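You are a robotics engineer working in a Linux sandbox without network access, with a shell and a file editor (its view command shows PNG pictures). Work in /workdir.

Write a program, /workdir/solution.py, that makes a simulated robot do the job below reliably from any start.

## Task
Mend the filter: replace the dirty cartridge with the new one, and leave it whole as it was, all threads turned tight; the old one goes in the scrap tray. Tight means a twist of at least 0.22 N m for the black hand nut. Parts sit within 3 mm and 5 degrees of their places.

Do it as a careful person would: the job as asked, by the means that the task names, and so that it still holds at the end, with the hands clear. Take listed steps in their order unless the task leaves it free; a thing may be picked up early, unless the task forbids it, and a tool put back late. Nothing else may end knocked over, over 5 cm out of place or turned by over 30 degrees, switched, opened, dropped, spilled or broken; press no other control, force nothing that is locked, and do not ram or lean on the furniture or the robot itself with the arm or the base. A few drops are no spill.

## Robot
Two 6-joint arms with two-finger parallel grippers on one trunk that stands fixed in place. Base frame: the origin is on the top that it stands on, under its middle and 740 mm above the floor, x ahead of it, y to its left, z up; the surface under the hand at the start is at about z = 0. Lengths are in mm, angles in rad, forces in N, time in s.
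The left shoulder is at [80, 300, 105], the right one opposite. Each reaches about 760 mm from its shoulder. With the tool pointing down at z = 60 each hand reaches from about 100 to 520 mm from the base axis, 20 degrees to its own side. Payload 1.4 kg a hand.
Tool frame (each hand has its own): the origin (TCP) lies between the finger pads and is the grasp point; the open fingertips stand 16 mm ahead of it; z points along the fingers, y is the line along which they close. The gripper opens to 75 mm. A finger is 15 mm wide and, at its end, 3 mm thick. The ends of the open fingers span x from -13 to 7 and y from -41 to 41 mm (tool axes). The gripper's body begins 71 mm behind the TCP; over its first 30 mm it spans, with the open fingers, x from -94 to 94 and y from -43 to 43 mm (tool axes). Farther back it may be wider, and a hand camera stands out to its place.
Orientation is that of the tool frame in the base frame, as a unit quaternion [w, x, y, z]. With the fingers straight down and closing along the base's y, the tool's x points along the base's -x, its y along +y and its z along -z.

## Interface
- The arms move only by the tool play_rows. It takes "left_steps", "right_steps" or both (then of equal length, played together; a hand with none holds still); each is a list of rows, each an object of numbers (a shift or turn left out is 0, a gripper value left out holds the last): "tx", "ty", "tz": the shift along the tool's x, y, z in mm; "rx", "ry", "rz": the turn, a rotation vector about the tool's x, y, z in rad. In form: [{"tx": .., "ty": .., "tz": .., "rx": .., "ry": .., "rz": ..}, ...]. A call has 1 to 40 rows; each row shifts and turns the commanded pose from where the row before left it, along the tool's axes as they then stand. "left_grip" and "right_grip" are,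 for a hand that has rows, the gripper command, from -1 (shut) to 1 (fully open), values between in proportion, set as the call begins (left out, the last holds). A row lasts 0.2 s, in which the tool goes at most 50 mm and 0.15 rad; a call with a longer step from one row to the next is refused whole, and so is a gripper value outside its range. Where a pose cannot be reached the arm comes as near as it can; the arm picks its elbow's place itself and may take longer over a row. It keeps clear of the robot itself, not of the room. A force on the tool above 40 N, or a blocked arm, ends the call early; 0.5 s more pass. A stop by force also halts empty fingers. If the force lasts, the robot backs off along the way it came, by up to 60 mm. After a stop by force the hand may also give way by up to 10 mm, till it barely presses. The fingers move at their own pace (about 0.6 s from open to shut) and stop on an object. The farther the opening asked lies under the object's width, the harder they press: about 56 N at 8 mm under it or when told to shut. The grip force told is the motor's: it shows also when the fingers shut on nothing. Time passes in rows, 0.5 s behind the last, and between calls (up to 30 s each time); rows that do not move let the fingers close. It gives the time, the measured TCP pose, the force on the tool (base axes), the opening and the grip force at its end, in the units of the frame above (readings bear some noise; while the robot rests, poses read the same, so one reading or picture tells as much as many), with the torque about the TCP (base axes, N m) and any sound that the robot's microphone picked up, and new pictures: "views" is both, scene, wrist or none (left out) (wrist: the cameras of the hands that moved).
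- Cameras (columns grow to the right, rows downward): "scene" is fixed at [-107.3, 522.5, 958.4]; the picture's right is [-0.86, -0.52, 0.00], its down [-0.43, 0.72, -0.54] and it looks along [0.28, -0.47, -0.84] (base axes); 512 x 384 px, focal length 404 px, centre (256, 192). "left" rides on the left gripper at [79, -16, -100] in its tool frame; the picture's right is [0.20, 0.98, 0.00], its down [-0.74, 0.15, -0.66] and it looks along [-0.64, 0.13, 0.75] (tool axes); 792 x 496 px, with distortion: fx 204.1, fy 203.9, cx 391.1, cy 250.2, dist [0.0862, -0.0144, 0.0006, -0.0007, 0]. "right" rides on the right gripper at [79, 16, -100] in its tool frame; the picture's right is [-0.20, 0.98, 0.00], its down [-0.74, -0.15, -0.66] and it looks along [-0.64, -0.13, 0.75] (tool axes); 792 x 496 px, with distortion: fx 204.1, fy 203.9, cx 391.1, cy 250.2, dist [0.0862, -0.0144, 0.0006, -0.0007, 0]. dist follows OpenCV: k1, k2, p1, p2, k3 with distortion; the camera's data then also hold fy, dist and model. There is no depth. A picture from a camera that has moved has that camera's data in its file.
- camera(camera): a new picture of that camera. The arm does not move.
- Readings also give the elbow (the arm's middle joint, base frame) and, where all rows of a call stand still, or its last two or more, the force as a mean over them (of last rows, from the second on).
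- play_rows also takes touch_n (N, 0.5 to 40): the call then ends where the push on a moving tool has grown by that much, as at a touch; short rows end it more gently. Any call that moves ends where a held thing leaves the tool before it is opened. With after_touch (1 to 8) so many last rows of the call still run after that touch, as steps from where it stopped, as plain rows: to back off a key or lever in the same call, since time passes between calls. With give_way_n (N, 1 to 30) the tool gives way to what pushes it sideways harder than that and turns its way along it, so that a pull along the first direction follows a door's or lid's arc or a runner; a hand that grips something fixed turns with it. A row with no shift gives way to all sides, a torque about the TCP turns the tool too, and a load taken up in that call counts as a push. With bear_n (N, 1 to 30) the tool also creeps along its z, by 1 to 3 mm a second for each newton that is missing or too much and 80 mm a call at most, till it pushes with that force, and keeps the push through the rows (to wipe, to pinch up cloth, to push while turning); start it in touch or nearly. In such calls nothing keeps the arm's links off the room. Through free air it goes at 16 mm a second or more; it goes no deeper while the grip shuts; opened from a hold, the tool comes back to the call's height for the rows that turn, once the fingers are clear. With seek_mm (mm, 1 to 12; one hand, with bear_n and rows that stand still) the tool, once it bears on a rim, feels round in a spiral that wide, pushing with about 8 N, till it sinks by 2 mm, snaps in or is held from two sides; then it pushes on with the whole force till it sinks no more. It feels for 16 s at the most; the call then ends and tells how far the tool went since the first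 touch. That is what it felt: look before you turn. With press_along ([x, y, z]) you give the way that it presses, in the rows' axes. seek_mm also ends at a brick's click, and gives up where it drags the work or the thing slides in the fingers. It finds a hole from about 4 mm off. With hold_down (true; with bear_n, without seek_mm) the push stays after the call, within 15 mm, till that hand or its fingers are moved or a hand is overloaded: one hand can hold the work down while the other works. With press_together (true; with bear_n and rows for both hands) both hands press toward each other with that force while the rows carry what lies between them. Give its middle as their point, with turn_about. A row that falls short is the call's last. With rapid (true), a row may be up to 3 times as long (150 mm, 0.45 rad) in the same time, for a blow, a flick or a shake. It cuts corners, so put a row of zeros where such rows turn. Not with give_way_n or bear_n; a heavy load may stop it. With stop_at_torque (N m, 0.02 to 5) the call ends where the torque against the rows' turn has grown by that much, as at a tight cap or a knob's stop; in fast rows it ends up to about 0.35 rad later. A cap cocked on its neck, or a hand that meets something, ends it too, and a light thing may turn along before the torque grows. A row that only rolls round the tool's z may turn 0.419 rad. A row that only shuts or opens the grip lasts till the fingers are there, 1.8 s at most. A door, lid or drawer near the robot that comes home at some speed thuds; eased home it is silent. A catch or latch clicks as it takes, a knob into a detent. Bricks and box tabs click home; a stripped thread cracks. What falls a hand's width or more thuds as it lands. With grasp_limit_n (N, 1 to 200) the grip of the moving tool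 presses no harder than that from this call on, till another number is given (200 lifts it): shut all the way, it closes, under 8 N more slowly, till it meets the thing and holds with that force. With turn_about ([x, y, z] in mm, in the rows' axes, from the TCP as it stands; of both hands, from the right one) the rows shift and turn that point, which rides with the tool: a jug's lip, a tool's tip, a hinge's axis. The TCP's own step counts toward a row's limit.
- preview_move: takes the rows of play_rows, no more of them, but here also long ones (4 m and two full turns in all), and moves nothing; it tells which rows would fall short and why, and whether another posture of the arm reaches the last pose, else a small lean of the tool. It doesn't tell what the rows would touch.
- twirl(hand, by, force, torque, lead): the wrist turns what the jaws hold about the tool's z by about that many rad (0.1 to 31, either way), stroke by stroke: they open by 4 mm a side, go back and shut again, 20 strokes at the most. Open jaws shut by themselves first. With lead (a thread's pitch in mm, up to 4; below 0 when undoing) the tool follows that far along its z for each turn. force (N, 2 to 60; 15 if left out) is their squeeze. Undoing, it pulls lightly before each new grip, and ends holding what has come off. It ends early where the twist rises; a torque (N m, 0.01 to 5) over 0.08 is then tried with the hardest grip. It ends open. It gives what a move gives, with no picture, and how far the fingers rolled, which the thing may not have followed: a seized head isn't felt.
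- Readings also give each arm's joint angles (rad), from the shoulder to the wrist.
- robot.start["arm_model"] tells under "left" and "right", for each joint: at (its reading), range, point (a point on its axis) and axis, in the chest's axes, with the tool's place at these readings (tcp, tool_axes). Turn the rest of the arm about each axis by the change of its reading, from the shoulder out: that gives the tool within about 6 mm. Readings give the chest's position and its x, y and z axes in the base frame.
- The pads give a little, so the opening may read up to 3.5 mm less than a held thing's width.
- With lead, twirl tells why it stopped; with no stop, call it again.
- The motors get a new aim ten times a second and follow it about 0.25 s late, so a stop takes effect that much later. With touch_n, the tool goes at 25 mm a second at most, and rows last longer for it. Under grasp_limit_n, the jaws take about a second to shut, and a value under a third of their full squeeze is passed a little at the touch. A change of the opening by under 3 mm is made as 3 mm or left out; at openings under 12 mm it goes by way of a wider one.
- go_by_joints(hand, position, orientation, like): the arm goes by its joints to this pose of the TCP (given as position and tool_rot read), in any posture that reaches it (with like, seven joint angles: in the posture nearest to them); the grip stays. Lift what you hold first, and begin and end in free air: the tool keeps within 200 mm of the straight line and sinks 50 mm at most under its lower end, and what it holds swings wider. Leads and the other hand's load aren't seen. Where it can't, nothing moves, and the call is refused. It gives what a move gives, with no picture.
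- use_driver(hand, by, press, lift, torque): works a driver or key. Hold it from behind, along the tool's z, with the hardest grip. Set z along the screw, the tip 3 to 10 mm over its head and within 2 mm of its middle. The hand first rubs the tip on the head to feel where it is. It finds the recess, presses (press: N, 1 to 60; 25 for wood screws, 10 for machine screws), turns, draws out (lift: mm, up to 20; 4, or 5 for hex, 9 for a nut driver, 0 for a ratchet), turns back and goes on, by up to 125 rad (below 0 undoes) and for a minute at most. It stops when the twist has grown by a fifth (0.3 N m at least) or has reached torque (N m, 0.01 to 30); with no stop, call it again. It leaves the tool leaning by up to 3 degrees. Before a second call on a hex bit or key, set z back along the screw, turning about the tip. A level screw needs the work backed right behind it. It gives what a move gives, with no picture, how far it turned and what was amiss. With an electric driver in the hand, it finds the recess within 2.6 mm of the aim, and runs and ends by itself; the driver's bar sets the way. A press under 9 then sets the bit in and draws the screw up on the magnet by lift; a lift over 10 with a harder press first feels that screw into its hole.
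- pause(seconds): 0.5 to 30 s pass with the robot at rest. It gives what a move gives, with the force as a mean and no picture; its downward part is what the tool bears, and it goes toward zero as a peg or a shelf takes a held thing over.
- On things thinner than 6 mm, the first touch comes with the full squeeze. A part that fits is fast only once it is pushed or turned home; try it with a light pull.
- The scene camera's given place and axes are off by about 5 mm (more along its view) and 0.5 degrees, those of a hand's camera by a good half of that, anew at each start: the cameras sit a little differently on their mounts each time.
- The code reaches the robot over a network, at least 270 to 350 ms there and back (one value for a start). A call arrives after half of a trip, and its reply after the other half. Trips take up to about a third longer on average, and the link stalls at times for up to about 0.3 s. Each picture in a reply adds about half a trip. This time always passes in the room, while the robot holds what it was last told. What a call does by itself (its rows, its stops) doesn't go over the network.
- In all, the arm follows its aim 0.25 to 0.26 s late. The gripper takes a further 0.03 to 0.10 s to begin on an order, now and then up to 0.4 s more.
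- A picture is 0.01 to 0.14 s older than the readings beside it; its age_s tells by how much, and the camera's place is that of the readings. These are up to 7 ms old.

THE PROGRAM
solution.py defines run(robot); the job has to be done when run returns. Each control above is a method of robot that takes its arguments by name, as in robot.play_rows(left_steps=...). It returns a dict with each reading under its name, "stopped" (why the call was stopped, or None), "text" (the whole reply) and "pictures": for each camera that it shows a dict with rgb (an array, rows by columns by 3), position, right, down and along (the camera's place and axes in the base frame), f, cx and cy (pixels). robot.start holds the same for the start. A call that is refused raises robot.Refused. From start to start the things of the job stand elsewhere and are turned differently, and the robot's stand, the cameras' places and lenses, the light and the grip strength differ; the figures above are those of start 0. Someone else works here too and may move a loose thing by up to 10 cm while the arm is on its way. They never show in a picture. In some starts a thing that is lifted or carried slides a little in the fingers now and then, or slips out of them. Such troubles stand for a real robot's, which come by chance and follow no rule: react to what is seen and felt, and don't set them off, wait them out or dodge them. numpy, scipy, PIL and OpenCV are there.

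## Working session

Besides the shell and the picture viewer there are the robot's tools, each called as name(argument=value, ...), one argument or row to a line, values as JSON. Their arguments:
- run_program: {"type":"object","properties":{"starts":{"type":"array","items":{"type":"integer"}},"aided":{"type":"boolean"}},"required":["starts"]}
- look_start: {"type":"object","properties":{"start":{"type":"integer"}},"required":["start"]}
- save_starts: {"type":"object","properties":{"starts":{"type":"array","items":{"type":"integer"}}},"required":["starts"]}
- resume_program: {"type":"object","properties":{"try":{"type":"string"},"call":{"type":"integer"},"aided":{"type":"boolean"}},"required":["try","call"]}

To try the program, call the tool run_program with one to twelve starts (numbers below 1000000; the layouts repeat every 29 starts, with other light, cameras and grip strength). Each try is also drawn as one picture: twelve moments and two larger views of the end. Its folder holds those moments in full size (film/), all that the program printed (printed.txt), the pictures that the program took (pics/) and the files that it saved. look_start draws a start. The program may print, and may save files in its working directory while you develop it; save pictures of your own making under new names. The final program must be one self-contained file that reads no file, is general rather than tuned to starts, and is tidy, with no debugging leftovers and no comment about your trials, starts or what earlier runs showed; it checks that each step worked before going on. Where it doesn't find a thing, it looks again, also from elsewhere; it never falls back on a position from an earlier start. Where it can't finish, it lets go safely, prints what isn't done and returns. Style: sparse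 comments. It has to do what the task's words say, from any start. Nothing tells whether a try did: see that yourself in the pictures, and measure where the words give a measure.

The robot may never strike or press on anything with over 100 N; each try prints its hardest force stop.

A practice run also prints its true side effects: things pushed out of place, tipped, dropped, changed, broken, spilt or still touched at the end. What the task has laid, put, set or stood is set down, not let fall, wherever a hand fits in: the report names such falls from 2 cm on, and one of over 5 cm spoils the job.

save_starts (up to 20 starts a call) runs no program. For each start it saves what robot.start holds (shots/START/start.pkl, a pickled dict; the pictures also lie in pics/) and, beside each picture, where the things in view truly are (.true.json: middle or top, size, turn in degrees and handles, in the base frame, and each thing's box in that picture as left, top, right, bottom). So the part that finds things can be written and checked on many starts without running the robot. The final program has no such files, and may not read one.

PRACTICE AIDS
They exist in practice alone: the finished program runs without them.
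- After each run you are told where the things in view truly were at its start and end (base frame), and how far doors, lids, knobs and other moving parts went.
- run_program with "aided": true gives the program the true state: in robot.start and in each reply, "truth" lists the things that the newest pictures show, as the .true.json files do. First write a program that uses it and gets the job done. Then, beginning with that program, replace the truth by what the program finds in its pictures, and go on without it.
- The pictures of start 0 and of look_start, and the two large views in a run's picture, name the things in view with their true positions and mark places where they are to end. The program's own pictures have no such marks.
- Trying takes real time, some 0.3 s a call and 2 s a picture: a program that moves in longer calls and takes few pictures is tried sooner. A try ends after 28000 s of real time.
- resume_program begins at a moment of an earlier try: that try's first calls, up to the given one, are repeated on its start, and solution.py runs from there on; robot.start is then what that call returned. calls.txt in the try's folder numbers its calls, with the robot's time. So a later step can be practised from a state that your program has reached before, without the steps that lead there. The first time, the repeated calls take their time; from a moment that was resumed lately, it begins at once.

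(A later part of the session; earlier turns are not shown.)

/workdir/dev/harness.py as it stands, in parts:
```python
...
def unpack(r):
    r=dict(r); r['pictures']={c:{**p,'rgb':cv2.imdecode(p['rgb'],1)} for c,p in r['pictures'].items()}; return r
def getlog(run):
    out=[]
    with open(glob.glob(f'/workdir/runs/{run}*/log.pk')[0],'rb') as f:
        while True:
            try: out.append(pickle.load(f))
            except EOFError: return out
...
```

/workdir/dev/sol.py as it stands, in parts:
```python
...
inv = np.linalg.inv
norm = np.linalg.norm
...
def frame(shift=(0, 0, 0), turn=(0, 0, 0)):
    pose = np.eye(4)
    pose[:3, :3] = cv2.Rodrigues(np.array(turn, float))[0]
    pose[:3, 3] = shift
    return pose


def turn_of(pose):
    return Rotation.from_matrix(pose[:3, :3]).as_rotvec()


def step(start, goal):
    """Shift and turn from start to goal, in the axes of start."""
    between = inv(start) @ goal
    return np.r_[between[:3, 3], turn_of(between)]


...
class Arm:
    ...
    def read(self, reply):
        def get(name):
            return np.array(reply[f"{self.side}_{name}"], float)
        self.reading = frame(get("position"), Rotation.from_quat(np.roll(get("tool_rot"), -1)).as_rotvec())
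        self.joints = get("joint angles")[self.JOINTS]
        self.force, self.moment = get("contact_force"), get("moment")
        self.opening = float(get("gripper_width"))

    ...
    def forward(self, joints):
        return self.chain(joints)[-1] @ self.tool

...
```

View /tmp/z.png

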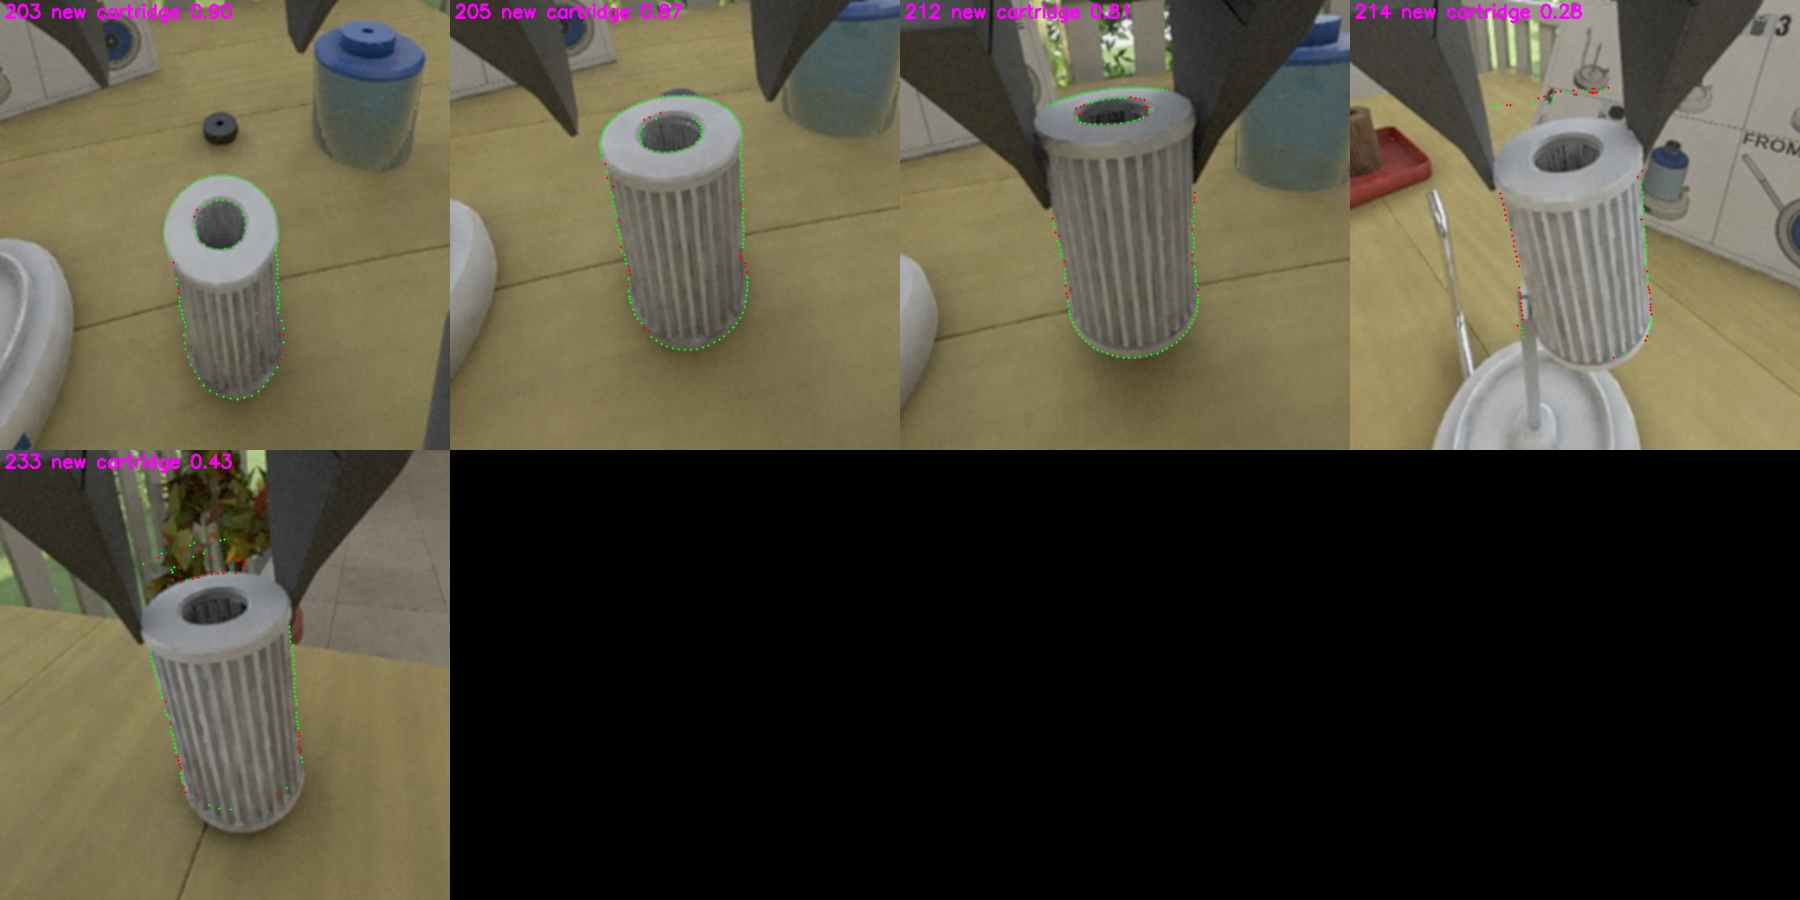

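```bash
cd /workdir/dev; python - <<'E'
from harness import *
import re,collections
c=collections.Counter()
for run in ('015_start4','015_start1','015_start10','015_start6'):
    for n,(name,k,r) in enumerate(getlog(run)):
        if r.get('stopped'): c[re.sub(r'row \d+','row',r['stopped'])]+=1; last=r
for k,v in c.items(): print(v,k)
print(last['text']); print([k for k in last if not k.startswith(('left','right'))])
E
sed -n '/^17[6-9]/,/^187/p' ../runs/015_start4/printed.txt | cut -c1-200; cat ../runs/015_start4/calls.txt | sed -n '178,184p' | cut -c1-250
```

```text
10 stopped in row (left hand): the force on the tool changed by as much as was asked; the commanded pose now lies on the row's line, as far along as the tool got
20 stopped in row (right hand): the force on the tool changed by as much as was asked; the commanded pose now lies on the row's line, as far along as the tool got
1 stopped in row (right hand): the held thing left the tool; the commanded pose is now the measured one
1 stopped in row (right hand): the torque grew by the amount asked; the commanded pose is now the measured one
time: 551.5
left_position: [240.3, 420.0, 226.4]
left_tool_rot: [0.248, -0.276, 0.927, 0.059]
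left_contact_force: [0.6, 0.2, 0.2]
left_moment: [0.01, 0.01, 0.0]
left_gripper_width: 74.9
left_grip_force: 0.1
left_joint angles: [-0.618, -0.426, 0.0, 1.778, 1.276, 1.524, -0.028]
left_elbow: [-13.0, 247.9, 345.0]
right_position: [192.8, -517.7, 98.4]
right_tool_rot: [0.201, 0.447, 0.865, -0.108]
right_contact_force: [-2.0, 0.1, 0.7]
right_moment: [0.01, -0.02, 0.01]
right_gripper_width: 55.4
right_grip_force: 21.1
right_joint angles: [-1.028, -0.323, 0.0, 2.222, 0.782, 1.546, -0.066]
right_elbow: [27.1, -245.9, 355.0]
right joints allow a turn about the tool's z of: [2.269, -2.094]
chest position: [0.1, -0.3, 105.1]
chest axes: [[1.0, 0.0, 0.0], [0.0, 1.0, 0.0], [0.0, 0.0, 1.0]]
stopped in row 3 (right hand): the force on the tool changed by as much as was asked; the commanded pose now lies on the row's line, as far along as the tool got
['stopped', 'text', 'time', 'chest position', 'chest axes', 'stopped in row 3 (right hand)', 'truth', 'pictures']
176 t481 l 6 {'touch_n': 10} p [ 80.4 550.7 145.6] h0.01 F [ 0.7  0.8 -0.5] M [-0.02 -0.04  0.  ] w 40.2 49.9 
177   see housing n 115 match 0.97 med 0.17 surprise 0 at [ 81.6 550.4  25.8] tilt [-0.2  1.6] truth [82.0, 556.0, 84.0] 25.0 2 
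178 t484 l 2 {'touch_n': 10} p [ 81.3 550.4 135.6] h0.01 F [-0.8  0.9  0.2] M [-0.05 -0.01 -0.05] w 40.2 49.9 
179 t486 l 9 {'touch_n': 5} p [ 81.5 552.2 120. ] h0.00 F [-1.6 -0.6 -2.5] M [0.11 0.04 0.  ] w 40.2 49.6 stopped in row 7 (left hand): the force on the tool changed by as much as was asked; the comma
180 t488 l 2  p [ 81.5 552.2 120. ] h0.00 F [-0.9 -1.8 -2.2] M [ 0.1  -0.02  0.01] w 40.2 49.8 
181 t489 l 3 {'touch_n': 5} p [ 81.2 552.6 120.1] h0.01 F [ 0.2 -1.  -2.2] M [0.15 0.   0.  ] w 40.2 49.8 stopped in row 3 (left hand): the force on the tool changed by as much as was asked; the comma
182 t490 l 2  p [ 81.5 552.  120.2] h0.00 F [-0.5  0.6 -1.2] M [ 0.1   0.03 -0.01] w 40.2 49.8 
183 t492 l 2 {'grip': 1.0} p [ 81.2 551.8 120.3] h0.00 F [-0.2  2.1  1.2] M [ 0.06 -0.01 -0.03] w 75.1 0.1 
184 t493 l 5  p [ 81.7 552.2 164.9] h0.01 F [-0.8 -2.1 -3. ] M [ 0.04  0.   -0.03] w 75.1 0.2 
185   see housing n 114 match 0.98 med 0.24 surprise 4 at [ 82.1 552.2  -1. ] tilt [0.4 0. ] truth [83.0, 556.0, 57.0] 0.0 0 
==== STEP put the dirty cartridge in the tray call 185
take dirty cartridge left [202.   4.  30.] tilt 25.0 turn 0.5 merit 38 spout 99
186 t504 l 40 {'grip': 1.0} p [195.5   4.  214.6] h0.46 F [-0.1  2.2 -2.8] M [-0.02  0.03 -0.06] w 75.1 0.0 
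187 t506 l 2 {'grip': 1.0} p [197.7   1.  214.6] h0.51 F [-1.5  1.8 -1.7] M [ 0.01  0.01 -0.05] w 75.1 0.2 
178 484.0 s play_rows
179 486.2 s play_rows
180 487.5 s play_rows
181 488.8 s play_rows
182 490.1 s play_rows
183 491.6 s play_rows
184 493.4 s play_rows
```

```bash
cd /workdir/dev; python - <<'E'
from harness import *
from sol import *
for run,side in (('015_start4','left'),('015_start10','right')):
    L=getlog(run); a=Arm(unpack(L[0][2]),side); C=a.reading.copy()
    for n,(name,k,r) in enumerate(L):
        if side+'_steps' not in k: continue
        way=[C]
        for row in k[side+'_steps']:
            v=[row.get(q,0) for q in ("tx","ty","tz","rx","ry","rz")]; way.append(way[-1]@frame(v[:3],v[3:]))
        a.read(r); C=way[-1]
        if r['stopped']:
            line=[x@frame(*np.split(step(x,y)*t,2)) for x,y in zip(way,way[1:]) for t in np.linspace(0,1,21)]
            C=min(line,key=lambda p:norm(step(p,a.reading)*(1,1,1,200,200,200)))
        if 132<n<192 and 'views' not in k: print(n,len(way)-1,'STOP' if r['stopped'] else '',a.reading[:3,3].round(),'lag',(a.reading[:3,3]-C[:3,3]).round(1),np.degrees(turn_of(a.reading@inv(C))).round(1))
E
```

```text
133 2  [207.   3. 176.] lag [11.5  6.   1.1] [-0.2  0.1  0.3]
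134 2  [205.   3. 176.] lag [9.9 6.4 1. ] [0.1 0.3 0.1]
135 20  [198.   0. 179.] lag [ 8.3  5.8 -2.6] [-0.1  1.5 -0.5]
136 2  [200.   1. 180.] lag [10.5  6.4 -1.5] [ 0.1  0.6 -0.4]
137 16  [207.   3. 176.] lag [11.8  6.1  1.2] [-0.3 -0.1  0.1]
138 2  [207.   4. 176.] lag [11.6  7.5  0.8] [-0.1  0.3  0.3]
139 20  [197.   1. 179.] lag [ 7.9  6.2 -2.6] [-0.5  1.3 -0.6]
140 2  [200.   1. 182.] lag [10.3  6.2  0.3] [-0.4  0.4 -0.3]
141 16  [208.   3. 177.] lag [12.1  6.1  1.5] [-0.3 -0.1  0.4]
143 2  [207.   2. 176.] lag [12.4  6.4  1.3] [-0.3 -0.1  0.1]
144 2  [206.   3. 176.] lag [11.5  7.4  0.6] [0.1 0.3 0.2]
145 20  [199.  -0. 182.] lag [11.3  6.8  0.9] [-0.4  0.6 -0.5]
146 4  [198.  -1. 202.] lag [11.2  6.3  0.4] [-0.6  0.5 -0.5]
148 1  [198.   0. 202.] lag [12.8  6.7  1.7] [-0.5 -0.1  0.4]
149 1  [198.   1. 192.] lag [12.4  7.3  0.5] [0.2 0.1 0.2]
150 35  [331. 222.  86.] lag [10.8  8.9  1.3] [0.1 0.2 0.5]
151 7  [332. 221.  55.] lag [10.7  7.6  1.2] [0.1 0.3 0.4]
153 3  [333. 221.  44.] lag [10.7  8.1  0.6] [0.4 0.5 0.5]
154 10 STOP [334. 221.  23.] lag [10.9  7.9  0.2] [0.4 0.2 0.4]
155 2  [334. 221.  24.] lag [11.   8.1  0.4] [0.3 0.  0.4]
156 3 STOP [334. 221.  23.] lag [11.4  7.6  0.2] [ 0.4 -0.   0.4]
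157 2  [334. 221.  23.] lag [11.4  7.7  0.3] [0.1 0.  0.4]
158 2  [334. 220.  23.] lag [11.3  7.1  0.3] [-0.2  0.1  0.4]
159 5  [334. 221.  67.] lag [12.   7.7 -1.1] [-0.2 -0.   0.3]
161 21  [198.   7. 206.] lag [ 9.8  8.9 -0.5] [ 0.1  0.2 -0.1]
163 10  [200.   6. 160.] lag [11.   8.   0.8] [0.  0.2 0.2]
164 1  [201.   5. 157.] lag [11.9  7.3  0.9] [-0.1  0.1  0.3]
165 2  [201.   5. 156.] lag [11.5  8.   0.7] [0.1 0.2 0.3]
167 2  [202.   4. 156.] lag [11.5  8.   0.4] [0.  0.3 0.3]
168 2  [202.   4. 157.] lag [11.7  7.2  1.3] [-0.2  0.3  0.1]
169 4  [201.   4. 175.] lag [11.3  7.3 -0.8] [-0.3  0.3  0. ]
171 1  [202.   4. 174.] lag [10.7  8.8 -0.4] [0.1 0.3 0.4]
172 2  [203.   4. 174.] lag [10.8  9.6 -1. ] [0.2 0.3 0.7]
173 14  [202.   6. 293.] lag [11.4  9.6 -1.3] [0.4 0.4 0.2]
174 40  [124. 551. 289.] lag [ 9.2  4.8 -3.6] [-0.9  0.5  0.2]
175 14  [ 68. 557. 182.] lag [10.5  2.5 -2.8] [-1.3  0.2  0. ]
176 6  [ 68. 558. 152.] lag [ 9.8  2.6 -2.3] [-1.2  0.1  0.1]
178 2  [ 68. 558. 142.] lag [10.6  2.8 -2.6] [-1.5 -0.1 -0.3]
179 9 STOP [ 69. 560. 127.] lag [10.9  4.5  0.3] [-1.1  0.2 -0.3]
180 2  [ 69. 560. 127.] lag [10.9  4.5  0.3] [-1.1  0.2 -0.3]
181 3 STOP [ 68. 560. 127.] lag [10.6  4.9  0.4] [-1.1  0.2 -0.1]
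182 2  [ 69. 560. 127.] lag [10.9  4.3  0.5] [-1.1  0.2 -0.3]
183 2  [ 68. 559. 127.] lag [10.6  4.1  0.7] [-1.1  0.2 -0.3]
184 5  [ 69. 559. 172.] lag [11.3  4.6  0.4] [-0.8  0.1 -0.3]
186 40  [197.   0. 221.] lag [ 8.8  3.2 14. ] [-1.6 -0.  -0.7]
187 2  [199.  -3. 221.] lag [ 9.4  3.6 14. ] [-1.8 -0.2 -0.8]
189 4  [196.  -5. 161.] lag [ 7.   3.2 12.8] [-1.1  0.2 -0.6]
191 8  [196.  -6. 126.] lag [ 6.3  3.2 14. ] [-1.3  0.2 -0.5]
134 2  [204.  10. 217.] lag [ 1.6 -1.  -0.3] [ 0.1 -1.  -0.2]
135 1  [204.  10. 208.] lag [ 1.4 -1.4 -0.6] [-0.3 -0.8 -0.1]
136 36  [ 312. -262.  100.] lag [ 0.1  1.  -1.5] [ 0.6 -0.5  0.3]
137 6  [ 314. -262.   70.] lag [ 1.5  0.8 -1.1] [ 0.5 -0.5  0.1]
139 3  [ 315. -263.   60.] lag [ 1.4  0.3 -1.3] [ 0.4 -0.1  0.1]
140 10 STOP [ 316. -262.   43.] lag [2.1 1.  0.1] [ 0.6 -0.3  0.1]
141 2  [ 316. -261.   43.] lag [1.9 1.4 0.3] [ 0.3 -0.3  0.2]
142 3 STOP [ 316. -261.   43.] lag [1.9 1.8 0.6] [ 0.3 -0.5  0.3]
143 2  [ 316. -261.   43.] lag [2.  1.8 0.6] [ 0.3 -0.5  0.3]
144 2  [ 316. -261.   43.] lag [1.6 1.6 0.7] [ 0.3 -0.5  0.1]
145 5  [ 314. -263.   86.] lag [ 1.4 -0.  -1.7] [ 0.4 -0.5 -0. ]
147 21  [196.   5. 231.] lag [ 0.3 -3.   0.3] [ 0.1 -0.4 -0.1]
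149 10  [198.   8. 182.] lag [ 0.5 -2.3 -1.2] [ 0.1 -0.2 -0.2]
150 1  [198.   8. 180.] lag [ 0.4 -2.  -0.6] [ 0.1 -0.2 -0.2]
151 2  [198.   9. 180.] lag [-0.6 -1.9 -0.3] [ 0.2 -0.2 -0.3]
153 2  [199.  11. 181.] lag [ 0.4 -0.5  0.6] [ 0.3 -0.4 -0.1]
154 4  [199.   9. 199.] lag [-0.  -1.4 -1.1] [ 0.2 -0.4 -0. ]
156 1  [200.  10. 200.] lag [-0.2 -3.2 -1.1] [-0.2 -0.3 -0.4]
157 2  [200.  10. 200.] lag [-0.7 -3.9 -1.4] [-0.3 -0.3 -0.3]
158 14  [199.   7. 318.] lag [-0.7 -3.5 -1.1] [-0.2 -0.2 -0.2]
159 35  [ 284. -410.  205.] lag [-2.3  0.6 -3.7] [0.8 0.4 0.1]
160 7  [ 286. -410.  177.] lag [-1.1  0.8 -2. ] [0.7 0.3 0.3]
162 3  [ 286. -411.  166.] lag [-1.5 -0.5 -2.7] [ 0.8  0.4 -0. ]
163 10 STOP [ 286. -412.  150.] lag [-1.3 -0.9  0. ] [0.5 0.1 0. ]
164 2  [ 287. -412.  150.] lag [-1.2 -1.   0.1] [0.5 0.1 0. ]
165 3 STOP [ 287. -412.  150.] lag [-1.2 -0.9  0.1] [0.6 0.1 0. ]
166 2  [ 286. -412.  150.] lag [-1.7 -1.2  0.4] [ 0.6  0.1 -0.1]
167 2  [ 286. -411.  150.] lag [-1.6 -0.4  0.4] [ 0.5 -0.   0. ]
168 5  [ 286. -414.  195.] lag [-0.9 -3.2  0.2] [ 0.5 -0.2 -0.2]
170 6  [ 232. -432.  241.] lag [ 0.7 -2.1  1.5] [0.5 0.1 0.4]
```

```bash
cd /workdir/dev; cat > lag.py <<'E'
from harness import *
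from sol import *
import sys
run,side,lo,hi=sys.argv[1],sys.argv[2],int(sys.argv[3]),int(sys.argv[4])
L=getlog(run); a=Arm(unpack(L[0][2]),side); C=a.reading.copy()
for n,(name,k,r) in enumerate(L):
    if side+'_steps' not in k: continue
    way=[C]
    for row in k[side+'_steps']:
        v=[row.get(q,0) for q in ("tx","ty","tz","rx","ry","rz")]; way.append(way[-1]@frame(v[:3],v[3:]))
    a.read(r); C=way[-1]
    if r['stopped']:
        line=[x@frame(*np.split(step(x,y)*t,2)) for x,y in zip(way,way[1:]) for t in np.linspace(0,1,21)]
        C=min(line,key=lambda p:norm(step(p,a.reading)[:3])); C[:3,:3]=a.reading[:3,:3]
        if 'measured' in r['stopped']: C=a.reading.copy()
    if lo<=n<hi and 'views' not in k: print(n,len(way)-1,'STOP' if r['stopped'] else '',a.reading[:3,3].round(),'lag',(a.reading[:3,3]-C[:3,3]).round(1),np.degrees(turn_of(a.reading@inv(C))).round(1),'model',(a.reading[:3,3]-a.forward(a.joints)[:3,3]).round(1),[l for l in r['text'].split('\n') if not l.startswith(('left_','right_','time','chest','stopped in'))])
E
python lag.py 015_start4 left 0 50;  python lag.py 015_start4 left 174 195; python lag.py 015_start10 right 160 215
```

```text
1 9  [251. 301. 230.] lag [0.8 0.8 0.2] [-0.1 -0.1  0.1] model [-0.2  0.1  0.8] ["left joints allow a turn about the tool's z of: [2.269, -2.269]"]
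18 13  [175.  71. 251.] lag [-0.3  0.2  0.7] [-0.2  0.  -0. ] model [ 0.2 -0.  -0.2] ["left joints allow a turn about the tool's z of: [2.094, -2.094]"]
20 12  [184.   3. 215.] lag [-0.4 -0.4  0.4] [-0.1  0.2 -0.4] model [-0.2 -0.2  0.2] ["left joints allow a turn about the tool's z of: [3.316, -1.047]"]
22 22  [212.  18. 216.] lag [0.7 0.6 1.9] [-0.2 -0.   0.2] model [0.5 0.  0.3] ["left joints allow a turn about the tool's z of: [1.047, -3.142]"]
24 12  [186.  36. 208.] lag [-0.5  0.2  0.4] [ 0.5  0.3 -0.4] model [ 0.4 -0.1  0.5] ["left joints allow a turn about the tool's z of: [2.094, -2.094]"]
26 4  [200.   6. 206.] lag [ 0.7 -1.3  0.5] [-0.4 -0.1 -0.2] model [ 0.4 -0.1  0.3] ["left joints allow a turn about the tool's z of: [2.094, -2.094]"]
28 18  [234. 301. 205.] lag [ 1.2 -0.7  1.7] [ 0.1 -0.1 -0.2] model [ 0.2 -0.2  0. ] ["left joints allow a turn about the tool's z of: [2.269, -2.269]"]
30 17  [159. 442. 205.] lag [1.9 0.9 1.7] [ 0.4  0.1 -0.2] model [0.5 0.  0.6] ["left joints allow a turn about the tool's z of: [2.269, -2.443]"]
32 28  [181.  50. 205.] lag [-0.7  0.3  0. ] [0.2 0.1 0.1] model [-0.  -0.4  0. ] ["left joints allow a turn about the tool's z of: [2.094, -2.094]"]
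34 24  [241. 420. 220.] lag [1.1 1.1 0.3] [0.1 0.1 0.1] model [ 0.1 -0.3  0. ] ["left joints allow a turn about the tool's z of: [2.269, -2.269]"]
38 25  [139. 133. 205.] lag [-0.6 -2.3  1.2] [-0.1 -0.2 -0.4] model [ 0.3 -0.1  0.2] ["left joints allow a turn about the tool's z of: [2.443, -2.269]"]
40 25  [242. 418. 221.] lag [ 2.6 -0.   1.3] [ 0.1 -0.1 -0.1] model [ 0.5 -0.2 -0.1] ["left joints allow a turn about the tool's z of: [2.269, -2.269]"]
44 25  [202.   3. 206.] lag [0.2 1.3 0.7] [0.  0.2 0.2] model [-0.2 -0.2  0.3] ["left joints allow a turn about the tool's z of: [2.094, -2.094]"]
46 7  [202.   2. 174.] lag [0.1 0.8 0.7] [0.1 0.2 0.1] model [-0.   0.  -0.2] ["left joints allow a turn about the tool's z of: [2.094, -2.094]"]
47 1  [202.   2. 171.] lag [0.  0.7 1. ] [0.1 0.2 0.1] model [0.3 0.2 0.4] ["left joints allow a turn about the tool's z of: [2.094, -2.094]"]
48 2  [202.   1. 171.] lag [0.2 0.5 1.9] [0.1 0.3 0.2] model [ 0.2 -0.1  0.4] ["left joints allow a turn about the tool's z of: [2.094, -2.094]"]
174 40  [124. 551. 289.] lag [11.3  7.9 -5.7] [-1.3  0.5 -0.2] model [0.  0.2 0.5] ["left joints allow a turn about the tool's z of: [2.094, -2.269]"]
175 14  [ 68. 557. 182.] lag [12.7  5.2 -4.9] [-1.7  0.3 -0.3] model [0.3 0.  0.1] ["left joints allow a turn about the tool's z of: [2.094, -2.269]"]
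176 6  [ 68. 558. 152.] lag [12.   5.2 -4.4] [-1.6  0.1 -0.3] model [ 0.3 -0.   0.6] ["left joints allow a turn about the tool's z of: [2.094, -2.269]"]
178 2  [ 68. 558. 142.] lag [12.8  5.2 -4.7] [-1.9 -0.1 -0.6] model [ 0.1 -0.2 -0.2] ["left joints allow a turn about the tool's z of: [2.094, -2.269]"]
179 9 STOP [ 69. 560. 127.] lag [13.   6.8  0.4] [ 0. -0.  0.] model [-0.  -0.4  0.2] ["left joints allow a turn about the tool's z of: [2.094, -2.269]"]
180 2  [ 69. 560. 127.] lag [13.   6.8  0.4] [ 0. -0.  0.] model [-0.  -0.4  0.2] ["left joints allow a turn about the tool's z of: [2.094, -2.269]"]
181 3 STOP [ 68. 560. 127.] lag [12.7  7.2  0.5] [ 0. -0.  0.] model [ 0.5 -0.2  0.2] ["left joints allow a turn about the tool's z of: [2.094, -2.269]"]
182 2  [ 69. 560. 127.] lag [13.   6.6  0.6] [-0.   0.1 -0.2] model [ 0.3 -0.3  0.2] ["left joints allow a turn about the tool's z of: [2.094, -2.269]"]
183 2  [ 68. 559. 127.] lag [12.7  6.4  0.8] [ 0.1 -0.  -0.2] model [ 0.  -0.2 -0.2] ["left joints allow a turn about the tool's z of: [2.094, -2.269]"]
184 5  [ 69. 559. 172.] lag [13.3  6.   0.4] [ 0.3 -0.1 -0.2] model [-0.1 -0.   0. ] ["left joints allow a turn about the tool's z of: [2.094, -2.269]"]
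186 40  [197.   0. 221.] lag [11.9  4.1  3.4] [-0.4 -0.2 -0.6] model [-0.   0.1 -0.2] ["left joints allow a turn about the tool's z of: [2.618, -1.571]"]
187 2  [199.  -3. 221.] lag [12.5  4.5  3.4] [-0.6 -0.4 -0.7] model [ 0.5  0.  -0.2] ["left joints allow a turn about the tool's z of: [2.618, -1.571]"]
189 4  [196.  -5. 161.] lag [10.2  5.2  2.1] [ 0.1  0.1 -0.5] model [ 0.3 -0.3  0.6] ["left joints allow a turn about the tool's z of: [2.793, -1.571]"]
191 8  [196.  -6. 126.] lag [9.7 6.  3.3] [-0.2  0.  -0.4] model [-0.2  0.   0.1] ["left joints allow a turn about the tool's z of: [2.793, -1.571]"]
192 2  [196.  -6. 126.] lag [9.7 6.  3.2] [-0.1  0.1 -0.4] model [-0.2  0.  -0. ] ["left joints allow a turn about the tool's z of: [2.793, -1.571]"]
193 12  [196.  -2. 221.] lag [11.   5.3  3.3] [-0.6 -0.1 -0.3] model [ 0.  0. -0.] ["left joints allow a turn about the tool's z of: [2.793, -1.571]"]
194 3  [196.  -3. 221.] lag [10.8  5.   3. ] [-0.4 -0.1 -0.2] model [ 0.3  0.2 -0.1] ["left joints allow a turn about the tool's z of: [2.618, -1.571]"]
160 7  [ 286. -410.  177.] lag [-0.7  1.6 -1. ] [ 0.4  0.9 -0. ] model [ 0.3 -0.1  0.5] ["right joints allow a turn about the tool's z of: [2.269, -2.094]"]
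162 3  [ 286. -411.  166.] lag [-1.1  0.3 -1.8] [ 0.5  1.  -0.3] model [-0.2 -0.2 -0.1] ["right joints allow a turn about the tool's z of: [2.269, -2.094]"]
163 10 STOP [ 286. -412.  150.] lag [-1.  -0.2 -0.1] [ 0.  0. -0.] model [-0.1 -0.2 -0.1] ["right joints allow a turn about the tool's z of: [2.269, -2.094]"]
164 2  [ 287. -412.  150.] lag [-0.9 -0.3  0. ] [ 0.  0. -0.] model [-0.4 -0.1 -0.3] ["right joints allow a turn about the tool's z of: [2.269, -2.094]"]
165 3 STOP [ 287. -412.  150.] lag [-0.9 -0.2  0.1] [ 0.  0. -0.] model [-0.3 -0.6  0.3] ["right joints allow a turn about the tool's z of: [2.269, -2.094]"]
166 2  [ 286. -412.  150.] lag [-1.4 -0.5  0.4] [ 0.  -0.  -0.1] model [-0.1  0.  -0.3] ["right joints allow a turn about the tool's z of: [2.269, -2.094]"]
167 2  [ 286. -411.  150.] lag [-1.3  0.3  0.4] [-0.  -0.1 -0. ] model [-0.2 -0.3  0.2] ["right joints allow a turn about the tool's z of: [2.269, -2.094]"]
168 5  [ 286. -414.  195.] lag [-0.7 -2.1  0.2] [-0.  -0.3 -0.3] model [ 0.  -0.3 -0.1] ["right joints allow a turn about the tool's z of: [2.269, -2.094]"]
170 6  [ 232. -432.  241.] lag [ 0.8 -0.6  1.6] [-0.1 -0.   0.4] model [0.  0.2 0.4] ["right joints allow a turn about the tool's z of: [2.269, -2.094]"]
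202 20  [ 176. -124.  228.] lag [ 0.9 -1.9  2.3] [ 0.3 -0.2 -0.1] model [ 0.1 -0.1  0.3] ["right joints allow a turn about the tool's z of: [1.92, -2.618]"]
204 5  [ 184. -127.  138.] lag [ 0.3 -3.4  0.4] [-0.1  0.1  0.2] model [-0.1 -0.1  0.1] ["right joints allow a turn about the tool's z of: [1.92, -2.443]"]
206 8  [ 181. -123.  104.] lag [-1.2 -1.6  3.2] [-0.   0.2  0.9] model [0.  0.  0.3] ["right joints allow a turn about the tool's z of: [1.92, -2.443]"]
207 2  [ 181. -122.  103.] lag [-1.2 -1.5  2.7] [-0.   0.2  0.9] model [ 0.3 -0.3  0.1] ["right joints allow a turn about the tool's z of: [1.92, -2.443]"]
208 16  [ 178. -126.  227.] lag [-1.7 -0.2  2. ] [ 0.2 -0.1  0.6] model [-0.5 -0.1 -0.2] ["right joints allow a turn about the tool's z of: [1.92, -2.443]"]
209 6  [107. -97. 228.] lag [-2.1  1.3  1.7] [ 0.1 -0.   0.5] model [-0.1  0.3  0.6] ["right joints allow a turn about the tool's z of: [1.92, -2.618]"]
211 6  [ 183. -130.  227.] lag [-3.5 -4.8  1.3] [-0.   0.2  0.5] model [ 0.2 -0.   0.2] ["right joints allow a turn about the tool's z of: [1.92, -2.618]"]
213 5  [ 182. -126.  139.] lag [-1.6 -2.2  1.7] [0.  0.1 0.6] model [-0.1 -0.1  0.2] ["right joints allow a turn about the tool's z of: [1.92, -2.618]"]
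```

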